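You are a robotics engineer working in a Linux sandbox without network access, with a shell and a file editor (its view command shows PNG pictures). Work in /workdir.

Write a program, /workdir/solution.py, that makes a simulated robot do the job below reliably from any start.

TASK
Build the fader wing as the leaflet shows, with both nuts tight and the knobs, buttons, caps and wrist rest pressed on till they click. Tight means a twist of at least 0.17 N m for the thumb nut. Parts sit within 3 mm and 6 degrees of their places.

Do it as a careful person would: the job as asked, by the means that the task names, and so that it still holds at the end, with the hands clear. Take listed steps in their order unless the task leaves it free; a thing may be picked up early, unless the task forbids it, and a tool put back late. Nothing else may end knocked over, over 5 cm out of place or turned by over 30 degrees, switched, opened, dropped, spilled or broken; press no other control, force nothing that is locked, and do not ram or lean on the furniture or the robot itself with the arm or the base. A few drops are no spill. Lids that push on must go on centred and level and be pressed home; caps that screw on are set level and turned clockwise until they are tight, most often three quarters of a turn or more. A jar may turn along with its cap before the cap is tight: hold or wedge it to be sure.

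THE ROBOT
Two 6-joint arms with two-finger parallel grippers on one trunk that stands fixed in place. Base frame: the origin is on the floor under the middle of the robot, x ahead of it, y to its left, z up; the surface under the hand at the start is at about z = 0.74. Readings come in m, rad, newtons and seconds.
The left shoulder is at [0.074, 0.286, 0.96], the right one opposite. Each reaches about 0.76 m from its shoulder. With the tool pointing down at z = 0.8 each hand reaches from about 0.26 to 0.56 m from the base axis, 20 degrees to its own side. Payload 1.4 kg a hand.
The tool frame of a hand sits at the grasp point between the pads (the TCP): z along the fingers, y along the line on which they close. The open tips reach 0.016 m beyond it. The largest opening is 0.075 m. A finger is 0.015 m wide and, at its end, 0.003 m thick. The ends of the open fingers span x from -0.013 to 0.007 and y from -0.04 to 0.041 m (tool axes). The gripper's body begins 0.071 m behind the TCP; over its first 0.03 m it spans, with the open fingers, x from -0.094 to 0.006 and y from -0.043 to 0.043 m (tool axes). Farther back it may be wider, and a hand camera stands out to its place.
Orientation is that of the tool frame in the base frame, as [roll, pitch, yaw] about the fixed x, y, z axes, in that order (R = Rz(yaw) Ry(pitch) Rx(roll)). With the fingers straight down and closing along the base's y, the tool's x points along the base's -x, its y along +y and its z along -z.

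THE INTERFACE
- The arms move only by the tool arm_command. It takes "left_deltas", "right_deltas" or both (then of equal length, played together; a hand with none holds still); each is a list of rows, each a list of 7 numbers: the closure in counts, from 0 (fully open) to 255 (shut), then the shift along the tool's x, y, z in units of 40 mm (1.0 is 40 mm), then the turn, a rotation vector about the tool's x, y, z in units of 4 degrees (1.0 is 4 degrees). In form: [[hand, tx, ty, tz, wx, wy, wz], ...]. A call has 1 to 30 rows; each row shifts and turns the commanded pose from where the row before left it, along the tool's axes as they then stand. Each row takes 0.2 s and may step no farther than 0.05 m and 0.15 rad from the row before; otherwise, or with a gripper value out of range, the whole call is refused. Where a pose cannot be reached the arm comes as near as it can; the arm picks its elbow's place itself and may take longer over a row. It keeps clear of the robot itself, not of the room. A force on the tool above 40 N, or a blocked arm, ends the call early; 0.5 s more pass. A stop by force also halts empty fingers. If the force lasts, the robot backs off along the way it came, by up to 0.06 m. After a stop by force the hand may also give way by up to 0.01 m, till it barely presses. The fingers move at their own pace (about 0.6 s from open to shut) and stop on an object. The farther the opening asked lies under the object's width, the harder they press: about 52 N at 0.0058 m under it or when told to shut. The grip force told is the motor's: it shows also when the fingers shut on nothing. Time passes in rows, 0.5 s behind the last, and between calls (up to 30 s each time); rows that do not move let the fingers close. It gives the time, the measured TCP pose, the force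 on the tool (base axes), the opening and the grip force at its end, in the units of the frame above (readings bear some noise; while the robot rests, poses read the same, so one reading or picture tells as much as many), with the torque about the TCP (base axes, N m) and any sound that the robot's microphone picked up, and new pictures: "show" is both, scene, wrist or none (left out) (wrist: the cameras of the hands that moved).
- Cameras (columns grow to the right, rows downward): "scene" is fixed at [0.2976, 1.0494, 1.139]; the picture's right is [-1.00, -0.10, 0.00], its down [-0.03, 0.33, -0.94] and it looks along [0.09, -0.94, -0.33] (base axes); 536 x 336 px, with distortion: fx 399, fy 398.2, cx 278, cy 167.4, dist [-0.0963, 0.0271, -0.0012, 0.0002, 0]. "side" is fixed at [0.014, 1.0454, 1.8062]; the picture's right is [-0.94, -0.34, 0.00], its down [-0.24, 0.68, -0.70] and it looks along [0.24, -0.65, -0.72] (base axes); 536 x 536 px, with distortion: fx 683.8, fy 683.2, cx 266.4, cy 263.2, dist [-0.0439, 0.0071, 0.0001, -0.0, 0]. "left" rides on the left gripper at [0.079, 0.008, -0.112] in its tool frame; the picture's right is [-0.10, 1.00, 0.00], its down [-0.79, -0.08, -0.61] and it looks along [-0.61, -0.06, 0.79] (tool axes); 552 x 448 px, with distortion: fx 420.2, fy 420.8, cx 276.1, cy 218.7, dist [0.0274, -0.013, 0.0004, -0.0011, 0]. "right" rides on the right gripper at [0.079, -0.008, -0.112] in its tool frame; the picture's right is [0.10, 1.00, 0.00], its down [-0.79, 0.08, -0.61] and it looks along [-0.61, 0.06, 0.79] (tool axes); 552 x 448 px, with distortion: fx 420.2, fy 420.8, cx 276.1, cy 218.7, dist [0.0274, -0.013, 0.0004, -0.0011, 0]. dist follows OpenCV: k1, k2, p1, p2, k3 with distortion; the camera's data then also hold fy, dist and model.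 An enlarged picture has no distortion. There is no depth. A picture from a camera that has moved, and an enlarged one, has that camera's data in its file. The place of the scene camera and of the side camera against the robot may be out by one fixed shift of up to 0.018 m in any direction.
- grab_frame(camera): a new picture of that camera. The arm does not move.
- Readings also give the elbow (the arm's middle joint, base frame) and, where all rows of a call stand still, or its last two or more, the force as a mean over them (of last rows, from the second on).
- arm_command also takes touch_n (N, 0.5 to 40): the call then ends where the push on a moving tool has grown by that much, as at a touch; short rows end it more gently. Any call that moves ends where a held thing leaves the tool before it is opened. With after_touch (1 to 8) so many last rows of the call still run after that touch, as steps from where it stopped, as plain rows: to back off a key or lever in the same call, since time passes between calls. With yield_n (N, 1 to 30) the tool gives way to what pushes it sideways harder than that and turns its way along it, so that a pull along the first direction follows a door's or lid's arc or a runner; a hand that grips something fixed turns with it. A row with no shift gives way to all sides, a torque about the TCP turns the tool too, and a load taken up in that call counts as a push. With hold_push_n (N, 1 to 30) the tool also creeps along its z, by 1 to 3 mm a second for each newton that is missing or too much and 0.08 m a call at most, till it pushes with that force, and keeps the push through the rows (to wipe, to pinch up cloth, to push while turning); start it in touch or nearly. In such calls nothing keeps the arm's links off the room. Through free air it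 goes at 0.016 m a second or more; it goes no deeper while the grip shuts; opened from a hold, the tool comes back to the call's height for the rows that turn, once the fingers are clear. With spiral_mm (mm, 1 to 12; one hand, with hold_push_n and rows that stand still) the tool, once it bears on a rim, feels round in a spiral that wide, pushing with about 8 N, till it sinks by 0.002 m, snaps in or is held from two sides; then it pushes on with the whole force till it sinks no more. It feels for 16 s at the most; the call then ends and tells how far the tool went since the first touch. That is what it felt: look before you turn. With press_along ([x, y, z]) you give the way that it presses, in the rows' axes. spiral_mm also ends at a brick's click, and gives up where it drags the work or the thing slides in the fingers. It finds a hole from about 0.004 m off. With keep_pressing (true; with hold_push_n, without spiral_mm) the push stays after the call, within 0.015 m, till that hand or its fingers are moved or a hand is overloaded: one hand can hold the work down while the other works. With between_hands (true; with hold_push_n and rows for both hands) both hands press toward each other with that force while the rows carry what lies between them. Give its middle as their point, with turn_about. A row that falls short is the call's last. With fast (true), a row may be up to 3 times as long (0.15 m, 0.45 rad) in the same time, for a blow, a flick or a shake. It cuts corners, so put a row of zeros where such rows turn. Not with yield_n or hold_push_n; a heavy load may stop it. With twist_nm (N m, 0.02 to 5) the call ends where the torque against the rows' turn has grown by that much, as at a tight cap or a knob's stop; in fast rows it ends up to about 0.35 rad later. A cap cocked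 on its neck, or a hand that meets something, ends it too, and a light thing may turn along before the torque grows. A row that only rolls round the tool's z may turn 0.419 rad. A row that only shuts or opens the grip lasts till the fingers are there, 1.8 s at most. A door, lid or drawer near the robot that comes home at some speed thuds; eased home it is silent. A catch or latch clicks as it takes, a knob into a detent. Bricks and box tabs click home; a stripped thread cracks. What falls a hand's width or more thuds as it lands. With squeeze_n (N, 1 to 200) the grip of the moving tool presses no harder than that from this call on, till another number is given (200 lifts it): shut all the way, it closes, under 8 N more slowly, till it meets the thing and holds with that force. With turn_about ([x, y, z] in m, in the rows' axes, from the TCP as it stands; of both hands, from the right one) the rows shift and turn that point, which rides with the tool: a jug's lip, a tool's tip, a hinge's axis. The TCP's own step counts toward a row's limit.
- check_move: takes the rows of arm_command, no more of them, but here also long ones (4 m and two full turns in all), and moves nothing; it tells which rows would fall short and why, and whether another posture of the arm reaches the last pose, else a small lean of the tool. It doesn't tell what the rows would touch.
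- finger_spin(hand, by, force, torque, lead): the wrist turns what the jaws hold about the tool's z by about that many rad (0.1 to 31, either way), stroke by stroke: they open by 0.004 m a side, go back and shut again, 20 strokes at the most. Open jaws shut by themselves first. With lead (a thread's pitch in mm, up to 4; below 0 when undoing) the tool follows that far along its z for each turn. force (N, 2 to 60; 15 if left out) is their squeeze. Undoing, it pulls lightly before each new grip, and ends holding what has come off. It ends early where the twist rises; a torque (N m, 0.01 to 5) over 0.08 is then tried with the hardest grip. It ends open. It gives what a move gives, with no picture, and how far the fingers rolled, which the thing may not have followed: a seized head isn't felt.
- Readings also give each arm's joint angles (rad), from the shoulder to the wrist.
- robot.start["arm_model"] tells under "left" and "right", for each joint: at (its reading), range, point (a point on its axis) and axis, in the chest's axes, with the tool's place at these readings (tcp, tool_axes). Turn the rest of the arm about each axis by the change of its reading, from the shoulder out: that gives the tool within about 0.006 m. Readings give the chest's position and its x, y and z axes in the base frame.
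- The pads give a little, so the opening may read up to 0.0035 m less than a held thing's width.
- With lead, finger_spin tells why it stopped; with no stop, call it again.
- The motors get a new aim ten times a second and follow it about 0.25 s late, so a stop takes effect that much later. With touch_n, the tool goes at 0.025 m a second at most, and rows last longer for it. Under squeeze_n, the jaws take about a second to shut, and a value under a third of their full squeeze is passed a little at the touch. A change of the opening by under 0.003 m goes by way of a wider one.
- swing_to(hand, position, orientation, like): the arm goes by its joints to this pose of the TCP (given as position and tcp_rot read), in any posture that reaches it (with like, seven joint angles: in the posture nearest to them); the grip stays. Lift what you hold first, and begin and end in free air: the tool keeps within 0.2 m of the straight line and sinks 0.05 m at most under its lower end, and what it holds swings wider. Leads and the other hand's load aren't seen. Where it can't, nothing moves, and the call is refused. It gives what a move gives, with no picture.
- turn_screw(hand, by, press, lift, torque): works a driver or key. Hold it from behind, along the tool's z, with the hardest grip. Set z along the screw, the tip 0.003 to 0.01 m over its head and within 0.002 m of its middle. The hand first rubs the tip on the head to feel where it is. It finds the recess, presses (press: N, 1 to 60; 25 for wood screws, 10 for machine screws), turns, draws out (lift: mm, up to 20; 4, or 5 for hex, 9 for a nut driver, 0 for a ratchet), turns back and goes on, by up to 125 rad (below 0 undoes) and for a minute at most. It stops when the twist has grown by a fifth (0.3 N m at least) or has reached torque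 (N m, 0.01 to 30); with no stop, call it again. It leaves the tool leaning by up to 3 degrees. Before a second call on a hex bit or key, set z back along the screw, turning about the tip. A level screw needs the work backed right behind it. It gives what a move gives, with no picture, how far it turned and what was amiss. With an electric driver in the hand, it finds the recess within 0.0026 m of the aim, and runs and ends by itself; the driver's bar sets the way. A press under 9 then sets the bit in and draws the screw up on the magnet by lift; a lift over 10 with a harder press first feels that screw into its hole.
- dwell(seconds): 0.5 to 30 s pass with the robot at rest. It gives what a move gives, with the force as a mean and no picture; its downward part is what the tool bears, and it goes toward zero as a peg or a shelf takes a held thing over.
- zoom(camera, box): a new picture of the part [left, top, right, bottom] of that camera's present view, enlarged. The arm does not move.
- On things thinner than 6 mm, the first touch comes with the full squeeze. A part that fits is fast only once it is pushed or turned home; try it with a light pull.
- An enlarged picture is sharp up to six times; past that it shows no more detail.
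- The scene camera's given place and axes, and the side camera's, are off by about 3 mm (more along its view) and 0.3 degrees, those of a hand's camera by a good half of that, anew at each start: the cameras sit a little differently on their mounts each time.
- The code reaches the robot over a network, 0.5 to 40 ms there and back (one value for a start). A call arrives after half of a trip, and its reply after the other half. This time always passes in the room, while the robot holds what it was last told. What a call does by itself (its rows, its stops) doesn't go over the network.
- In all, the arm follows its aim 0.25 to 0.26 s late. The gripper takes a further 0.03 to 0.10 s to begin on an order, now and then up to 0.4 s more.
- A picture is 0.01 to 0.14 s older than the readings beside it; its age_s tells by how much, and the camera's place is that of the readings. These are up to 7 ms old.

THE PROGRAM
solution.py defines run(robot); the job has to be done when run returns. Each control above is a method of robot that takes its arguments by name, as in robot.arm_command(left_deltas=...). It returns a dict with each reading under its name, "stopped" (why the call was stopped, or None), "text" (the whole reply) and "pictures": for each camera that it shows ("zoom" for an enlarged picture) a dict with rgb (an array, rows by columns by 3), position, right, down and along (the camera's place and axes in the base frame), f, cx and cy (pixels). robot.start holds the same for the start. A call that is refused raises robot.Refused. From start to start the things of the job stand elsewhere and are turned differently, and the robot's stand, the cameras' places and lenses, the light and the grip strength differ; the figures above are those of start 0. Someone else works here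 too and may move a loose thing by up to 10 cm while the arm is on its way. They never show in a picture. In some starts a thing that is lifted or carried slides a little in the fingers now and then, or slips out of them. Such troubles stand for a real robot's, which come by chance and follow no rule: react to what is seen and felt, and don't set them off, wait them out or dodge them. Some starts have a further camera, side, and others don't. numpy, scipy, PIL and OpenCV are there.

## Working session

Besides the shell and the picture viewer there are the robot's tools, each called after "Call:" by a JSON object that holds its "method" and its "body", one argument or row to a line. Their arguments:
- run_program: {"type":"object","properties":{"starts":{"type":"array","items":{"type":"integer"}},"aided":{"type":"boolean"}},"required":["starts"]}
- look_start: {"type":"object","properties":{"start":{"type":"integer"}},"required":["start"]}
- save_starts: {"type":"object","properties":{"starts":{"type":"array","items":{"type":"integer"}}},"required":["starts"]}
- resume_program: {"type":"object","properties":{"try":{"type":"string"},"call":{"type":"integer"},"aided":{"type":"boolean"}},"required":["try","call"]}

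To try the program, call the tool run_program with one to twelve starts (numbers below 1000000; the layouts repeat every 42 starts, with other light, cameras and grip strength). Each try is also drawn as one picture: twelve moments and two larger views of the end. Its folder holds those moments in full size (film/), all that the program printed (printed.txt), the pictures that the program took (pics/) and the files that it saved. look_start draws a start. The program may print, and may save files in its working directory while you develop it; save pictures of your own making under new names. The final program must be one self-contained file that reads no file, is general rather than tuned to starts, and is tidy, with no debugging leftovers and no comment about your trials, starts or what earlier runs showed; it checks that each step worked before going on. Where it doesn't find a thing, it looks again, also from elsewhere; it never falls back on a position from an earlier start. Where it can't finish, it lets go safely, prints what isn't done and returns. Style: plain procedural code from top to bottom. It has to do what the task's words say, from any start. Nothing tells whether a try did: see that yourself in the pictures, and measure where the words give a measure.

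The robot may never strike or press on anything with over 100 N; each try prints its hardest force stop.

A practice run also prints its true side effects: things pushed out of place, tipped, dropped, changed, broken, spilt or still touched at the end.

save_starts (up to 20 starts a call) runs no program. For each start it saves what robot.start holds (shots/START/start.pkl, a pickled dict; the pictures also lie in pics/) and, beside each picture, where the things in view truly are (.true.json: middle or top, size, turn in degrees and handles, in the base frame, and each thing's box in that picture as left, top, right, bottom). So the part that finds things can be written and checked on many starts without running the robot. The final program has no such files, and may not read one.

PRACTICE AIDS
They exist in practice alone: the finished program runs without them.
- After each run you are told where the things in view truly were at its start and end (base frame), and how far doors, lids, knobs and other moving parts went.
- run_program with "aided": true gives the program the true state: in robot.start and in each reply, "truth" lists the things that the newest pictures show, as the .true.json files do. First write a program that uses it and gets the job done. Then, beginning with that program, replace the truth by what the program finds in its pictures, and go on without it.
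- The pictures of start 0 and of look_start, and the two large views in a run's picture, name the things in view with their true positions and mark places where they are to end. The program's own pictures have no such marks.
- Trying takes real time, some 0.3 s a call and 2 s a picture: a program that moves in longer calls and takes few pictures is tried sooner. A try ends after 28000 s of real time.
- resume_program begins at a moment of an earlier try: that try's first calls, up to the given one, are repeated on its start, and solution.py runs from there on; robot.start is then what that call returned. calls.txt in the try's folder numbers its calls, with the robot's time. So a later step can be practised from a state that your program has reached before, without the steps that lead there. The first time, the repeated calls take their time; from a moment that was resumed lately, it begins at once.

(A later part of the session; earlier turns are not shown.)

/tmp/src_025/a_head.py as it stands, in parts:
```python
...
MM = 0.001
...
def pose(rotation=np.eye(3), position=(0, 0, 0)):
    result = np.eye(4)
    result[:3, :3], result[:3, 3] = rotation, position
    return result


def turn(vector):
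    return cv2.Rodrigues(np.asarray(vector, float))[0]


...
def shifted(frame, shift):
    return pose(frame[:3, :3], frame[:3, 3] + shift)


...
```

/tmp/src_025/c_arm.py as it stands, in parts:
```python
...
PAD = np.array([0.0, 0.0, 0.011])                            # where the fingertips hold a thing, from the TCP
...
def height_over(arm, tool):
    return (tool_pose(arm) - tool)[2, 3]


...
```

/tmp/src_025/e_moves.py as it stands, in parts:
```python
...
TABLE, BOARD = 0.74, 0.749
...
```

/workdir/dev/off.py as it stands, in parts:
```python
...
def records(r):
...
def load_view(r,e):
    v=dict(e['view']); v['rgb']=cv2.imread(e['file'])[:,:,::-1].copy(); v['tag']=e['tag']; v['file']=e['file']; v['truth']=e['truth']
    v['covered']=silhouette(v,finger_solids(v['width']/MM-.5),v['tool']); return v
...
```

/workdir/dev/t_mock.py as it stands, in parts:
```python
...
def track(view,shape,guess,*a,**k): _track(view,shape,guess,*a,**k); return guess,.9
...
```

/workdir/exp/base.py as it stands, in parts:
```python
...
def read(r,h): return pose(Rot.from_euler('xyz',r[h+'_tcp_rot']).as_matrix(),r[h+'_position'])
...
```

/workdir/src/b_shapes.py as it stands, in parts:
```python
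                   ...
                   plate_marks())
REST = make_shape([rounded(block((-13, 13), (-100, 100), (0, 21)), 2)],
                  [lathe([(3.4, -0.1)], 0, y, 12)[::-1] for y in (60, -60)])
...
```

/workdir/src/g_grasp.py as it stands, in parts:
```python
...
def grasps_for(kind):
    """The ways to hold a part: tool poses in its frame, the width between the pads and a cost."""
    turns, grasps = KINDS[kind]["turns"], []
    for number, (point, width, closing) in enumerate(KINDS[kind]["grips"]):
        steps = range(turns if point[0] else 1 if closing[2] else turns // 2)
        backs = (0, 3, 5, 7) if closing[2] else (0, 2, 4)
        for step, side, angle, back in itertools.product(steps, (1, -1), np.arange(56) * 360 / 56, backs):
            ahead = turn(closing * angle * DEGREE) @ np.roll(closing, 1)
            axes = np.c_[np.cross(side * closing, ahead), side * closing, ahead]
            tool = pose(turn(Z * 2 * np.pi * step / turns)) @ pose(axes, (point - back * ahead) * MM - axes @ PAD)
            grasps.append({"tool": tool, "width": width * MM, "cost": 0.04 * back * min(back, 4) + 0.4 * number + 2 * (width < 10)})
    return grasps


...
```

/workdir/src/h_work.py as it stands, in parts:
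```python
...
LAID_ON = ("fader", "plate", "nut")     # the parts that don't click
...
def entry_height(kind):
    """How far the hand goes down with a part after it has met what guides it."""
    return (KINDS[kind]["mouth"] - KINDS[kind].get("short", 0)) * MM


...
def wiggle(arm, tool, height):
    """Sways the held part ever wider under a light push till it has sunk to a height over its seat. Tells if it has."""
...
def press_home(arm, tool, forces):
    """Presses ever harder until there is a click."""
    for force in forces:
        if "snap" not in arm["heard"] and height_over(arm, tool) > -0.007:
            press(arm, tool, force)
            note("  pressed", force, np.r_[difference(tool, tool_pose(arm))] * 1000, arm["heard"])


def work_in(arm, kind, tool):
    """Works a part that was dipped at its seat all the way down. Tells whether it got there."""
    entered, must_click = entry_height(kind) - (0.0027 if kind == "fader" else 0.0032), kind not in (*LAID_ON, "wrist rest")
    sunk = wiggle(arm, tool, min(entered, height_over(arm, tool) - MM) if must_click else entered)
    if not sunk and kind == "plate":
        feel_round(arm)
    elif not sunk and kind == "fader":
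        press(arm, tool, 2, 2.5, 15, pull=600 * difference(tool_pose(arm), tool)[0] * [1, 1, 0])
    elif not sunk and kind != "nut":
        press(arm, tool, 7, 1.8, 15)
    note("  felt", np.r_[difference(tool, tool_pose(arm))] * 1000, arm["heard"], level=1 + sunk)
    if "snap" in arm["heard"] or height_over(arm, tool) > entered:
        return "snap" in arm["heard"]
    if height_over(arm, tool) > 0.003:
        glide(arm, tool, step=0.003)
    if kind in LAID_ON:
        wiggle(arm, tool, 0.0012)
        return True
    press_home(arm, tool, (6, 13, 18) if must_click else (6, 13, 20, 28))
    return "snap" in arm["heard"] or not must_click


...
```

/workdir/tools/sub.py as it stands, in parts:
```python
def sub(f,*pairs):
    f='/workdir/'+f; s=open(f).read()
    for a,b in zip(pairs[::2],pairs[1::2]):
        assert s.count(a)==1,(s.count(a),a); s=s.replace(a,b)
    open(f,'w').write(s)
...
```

View /workdir/view/a.png

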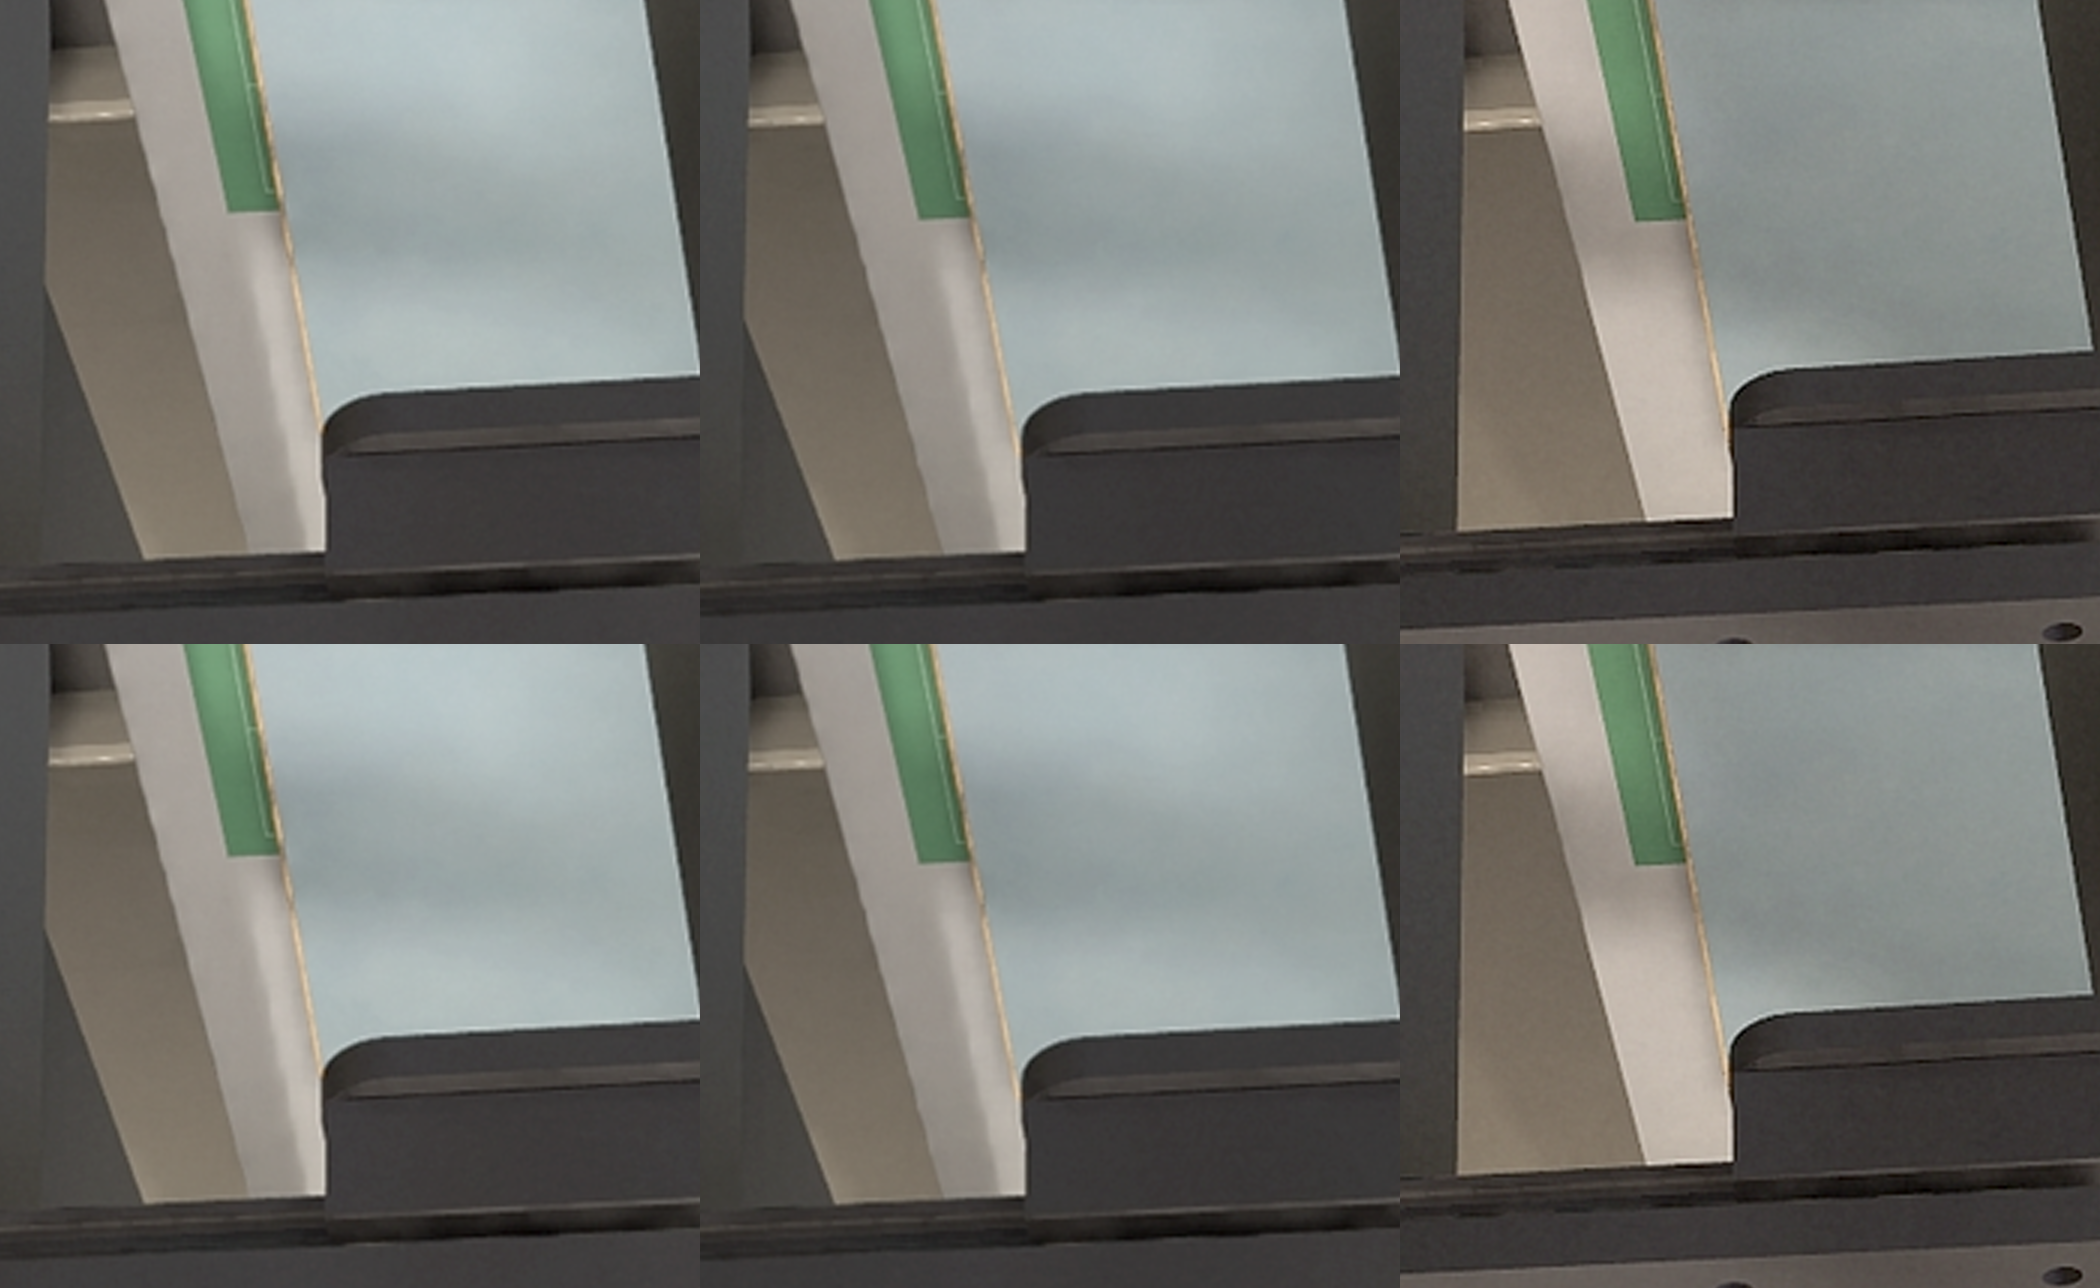

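```bash
cd /workdir && cat > /tmp/p6.py <<'EOF'
exec(open('tools/sub.py').read())
H='src/h_work.py'; G='src/g_grasp.py'; F='src/f_find.py'; B='src/b_shapes.py'
sub(B,'(-100, 100), (0, 21)), 2)]','(-100, 100), (0, 21)), 4.3)]')
sub(G,'''            tool = pose(turn(Z * 2 * np.pi * step / turns)) @ pose(axes, (point - back * ahead) * MM - axes @ PAD)
''','''            end_in_view = -12 * np.sign(axes[1, 0]) * Y * (kind == "wrist rest")
            tool = pose(turn(Z * 2 * np.pi * step / turns)) @ pose(axes, (point + end_in_view - back * ahead) * MM - axes @ PAD)
''')
sub(H,'''    entered, must_click = entry_height(kind) - (0.0027 if kind == "fader" else 0.0032), kind not in (*LAID_ON, "wrist rest")
    sunk = wiggle(arm, tool, min(entered, height_over(arm, tool) - MM) if must_click else entered)
''','''    entered = entry_height(kind) - (0.0027 if kind == "fader" else 0.0032)
    sunk = wiggle(arm, tool, entered if kind in LAID_ON else min(entered, height_over(arm, tool) - MM))
''','''    press_home(arm, tool, (6, 13, 18) if must_click else (6, 13, 20, 28))
    return "snap" in arm["heard"] or not must_click
''','''    press_home(arm, tool, (6, 13, 18))
    return "snap" in arm["heard"] or (kind != "button" and height_over(arm, tool) < entry_height(kind) - 0.008)
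''')
EOF
python3 /tmp/p6.py; cat > /tmp/d5.py <<'EOF'
exec(open('/workdir/dev/off.py').read())
for d in sorted(glob.glob('runs/026_start*')):
    R=records(d); V={e['view']['n']:e for e in R if e['kind']=='view'}
    for e in R:
        if e['kind']=='fit' and e['name']=='wrist rest' and e['tag'].startswith('put'):
            v=load_view(d,V[e['view']]); v['camera']=e['camera']
            f,s=track(v,REST,shifted(e['pose'],Z*.002),.002,(0.0004, 0.0004, 0.004, 0.02, 0.02, 0.03),800); print(d[-2:],'%.2f'%s,'z %.1f -> %.1f'%((e['pose'][2,3]-BOARD)*1000-20.3,(f[2,3]-BOARD)*1000-20.3),end=' | ')
EOF
python3 /tmp/d5.py; echo; python3 tools/stops.py 026 | cut -c1-200 | head -30; for k in fader plate nut; do python3 tools/snaps.py 026 $k 200; done | cut -c1-200
```

```text
13 0.96 z -1.1 -> 0.6 | 13 0.97 z -1.5 -> -0.2 | 46 0.99 z -0.8 -> 1.0 | 46 0.99 z -1.9 -> -0.2 | 48 0.96 z -1.2 -> 0.4 | 48 0.97 z -2.0 -> -0.6 | 52 0.98 z -1.0 -> 0.8 | 52 0.99 z -2.2 -> -0.7 | 56 0.99 z -2.0 -> -0.3 | 56 0.99 z -2.1 -> -0.6 | 
('left the tool', 'nut', 'twist') 58:816
('meet the robot', 'but', 'MOVE button') 44:837 52:932 54:789
('passed its limit', 'blu', 'pressed snap') 44:1192 53:1357
('passed its limit', 'but', 'pressed snap') 13:718 13:808 46:933 53:1011 54:924 54:1024 56:802 56:901 9:879
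('passed its limit', 'gre', 'pressed snap') 13:982 53:1291
('passed its limit', 'red', 'pressed snap') 13:914 58:1062
('passed its limit', 'yel', 'pressed snap') 53:1230 54:1135
9 |2.7 5.5 2.5 1.0 0.1 |3.3 4.5 1.0 -0.2 -0.2 |3.3 5.4 2.1 1.1 0.3 |4.5 6.4 5.1 5.0 4.9 4.7 f3.5 |1.9 4.1 2.4 2.3 2.2 2.2 2.2 |5.4 6.7 5.9 5.7 4.8 2.8 2.6 2.8 2.7 |0.8 3.8 -1.6 -2.2 -2.2 |1.3 3.1 -1.8
13 |2.1 4.4 0.9 -0.2 -0.3 |3.1 5.1 1.5 -0.2 -0.4 |2.3 4.1 1.4 -1.1 -1.6 |1.2 3.8 -1.3 -1.6 -1.7
44 |4.3 3.3 0.9 1.0 1.0 |1.7 4.1 0.2 -0.2 -0.2 |2.5 4.5 0.0 -0.5 -0.6 |0.9 3.5 -0.2 -0.5 -0.4
46 |2.6 5.4 2.0 0.6 0.5 |1.1 4.0 -1.4 -1.6 -1.5 |1.5 4.9 -1.6 -2.3 -2.4 |3.1 5.5 -0.2 -1.0 -1.1
47 |2.4 5.3 4.4 2.5 2.2 2.0 1.9 |2.7 4.1 -0.8 -1.2 -1.2 |1.7 7.0 5.7 5.1 4.9 5.0 f5.6 |2.2 5.7 4.6 2.3 0.1 |6.4 7.9 4.1 3.8 3.8 3.9 f3.9 |0.2 4.9 -1.0 -1.6 -1.8
48 |1.7 4.1 -0.3 -0.6 -0.8 |2.9 4.6 1.6 -0.2 -0.4 |1.5 4.5 -0.5 -0.9 -1.0 |0.3 3.3 -1.1 -1.5 -1.5
52 |2.4 5.0 1.4 0.2 0.0 |4.1 4.6 1.3 1.3 1.2 1.2 |2.2 5.0 0.1 -1.9 -1.9 |2.9 4.4 -0.6 -1.5 -1.5
53 |3.2 5.5 2.0 0.9 0.7 |2.8 4.6 0.9 1.0 0.9 |1.3 3.8 -1.0 -1.5 -1.5 |0.9 3.8 -1.0 -1.4 -1.5
54 |5.0 5.2 1.8 1.6 1.6 1.7 1.6 |11.0 8.2 10.0 10.7 11.1 11.2 f10.6 |7.9 6.6 9.2 9.8 10.2 10.4 f9.9 |8.9 10.1 9.8 9.9 9.8 9.7 f9.6 |2.0 4.5 0.4 0.1 0.1 |2.8 3.7 -0.1 -0.4 -0.6 |2.6 3.8 -0.1 -0.6 -0.7
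56 |2.9 5.1 1.3 1.2 1.2 |2.5 4.6 0.0 -0.4 -0.5 |1.6 5.2 -0.3 -0.7 -0.8 |1.4 3.2 -0.6 -0.6 -0.6
58 |1.0 5.2 3.7 0.3 -1.4 |0.7 3.7 -1.1 -1.5 -1.7 |3.6 4.9 -0.9 -1.3 -1.4 |4.4 4.1 -2.0 -2.2 -2.2
59 |4.5 4.6 1.3 0.1 -0.1 |2.4 4.1 0.8 -0.2 -0.2 |2.9 4.8 3.4 2.2 1.7 1.6 1.6 |1.2 3.9 -0.7 -1.2 -1.2
9 |16.9 13.6 -0.0
13 |16.8 11.8 1.1
44 |18.0 15.2 -0.3
46 |16.8 11.4 -0.1
47 |16.8 11.3 1.8 -0.1
48 |16.5 11.5 1.5 -0.2
52 |17.0 12.1 -0.0
53 |16.9 14.0 0.3
54 |18.2 14.6 1.6 0.0
56 |17.3 13.4 0.5
58 |15.2 8.5 -0.9
59 |16.2 12.0 0.1
9 |6.2 0.5 -2.8 |6.6 1.9 -1.9
13 |6.4 2.3 -0.6 |6.2 1.7 -2.7
44 |5.5 -1.3 -1.2 |7.2 -1.0 -2.2
46 |6.6 1.7 -1.6 |7.2 7.1 7.1 7.2 f7.2 |6.9 0.8 -2.3
47 |6.1 1.6 -2.2
48 |5.6 1.2 -2.7 |6.3 1.6 -1.6
52 |6.1 2.4 -0.1 |5.8 1.3 -2.6
53 |7.1 2.3 -1.7 |6.5 -0.1 -2.7
54 |5.6 1.3 -1.8 |5.9 0.7 -2.6
56 |6.4 0.6 -2.4 |6.4 1.5 -2.1
58 |6.7 1.5 -2.7 |7.2 -1.7 -2.1
59 |6.0 2.9 0.4 |6.1 1.0 -2.7
```

```bash
cd /workdir && cat dev/main.py && wc -l src/*.py && cat tools/build.sh
```

```text
LIMIT=70; TRIES=14
def snapshot(world):
    keep('state',world={k:({a:b for a,b in v.items() if a not in('robot','reply','lens')} if k in('left','right') else v) for k,v in world.items() if k not in('ground','assembly')})
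def run(robot):
    robot=Recorder(robot); DEV['tag']='cal'; t0=_tm.time(); cv2.setNumThreads(1)
    world={"left": new_arm(robot, "left"), "right": new_arm(robot, "right"), "parts": [], "fitted": [], "misses": [], "assembly": CHASSIS}; set_up(world)
    note('PARTS',len(world['parts']),[k for k in KINDS if sought(world,k)],'cpu',_tm.process_time())
    for kind,place in SEATS:
        snapshot(world); note('==== SEAT',len(world['fitted']),kind,'t',world['left']['reply']['time_s'],'cpu',_tm.process_time(),'wall',_tm.time()-t0,'MB',__import__('resource').getrusage(0).ru_maxrss//1000)
        if _os.path.exists('/workdir/STOP') or _tm.time()-t0>LIMIT*60: note('STOPPED'); break
        try: ok=fit_next_part(world)
        except Exception:
            import traceback; note('CRASH',traceback.format_exc()); ok=False
        if not ok:
            note('FAILED',kind); print('failed',kind)
            if kind=='plate': return
            world['fitted'].append((kind,pose(position=np.array(place)*MM)))
    for s in('left','right'): park(world[s])
    82 src/a_head.py
   138 src/b_shapes.py
   257 src/c_arm.py
   190 src/d_vision.py
   165 src/e_moves.py
   341 src/f_find.py
   164 src/g_grasp.py
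   582 src/h_work.py
  1919 total
#!/bin/bash
# build.sh [extra files...]  -> dev build;  build.sh final -> stripped build
cd /workdir
if [ "$1" = final ]; then cat src/*.py | grep -v '#dev$' | grep -v '^\s*note(' > solution.py; else cat src/*.py dev/hooks.py "$@" > solution.py; fi
python -m py_compile solution.py && wc -l solution.py
```

```bash
cd /workdir && sed -i 's/^LIMIT=70/LIMIT=105/' dev/main.py && tools/build.sh dev/main.py && timeout 300 python3 dev/t_mock.py 0 | grep -i "====\|FAILED\|error" | cut -c1-200 | head -30
```

```text
1961 solution.py
==== fader
==== fader
==== fader
==== fader
==== plate
==== nut
FAILED
==== nut
FAILED
==== button
==== button
FAILED
==== button
==== button
==== red knob
==== yellow knob
FAILED
==== green knob
==== blue knob
==== cap
==== cap
==== cap
FAILED
==== cap
==== wrist rest
```

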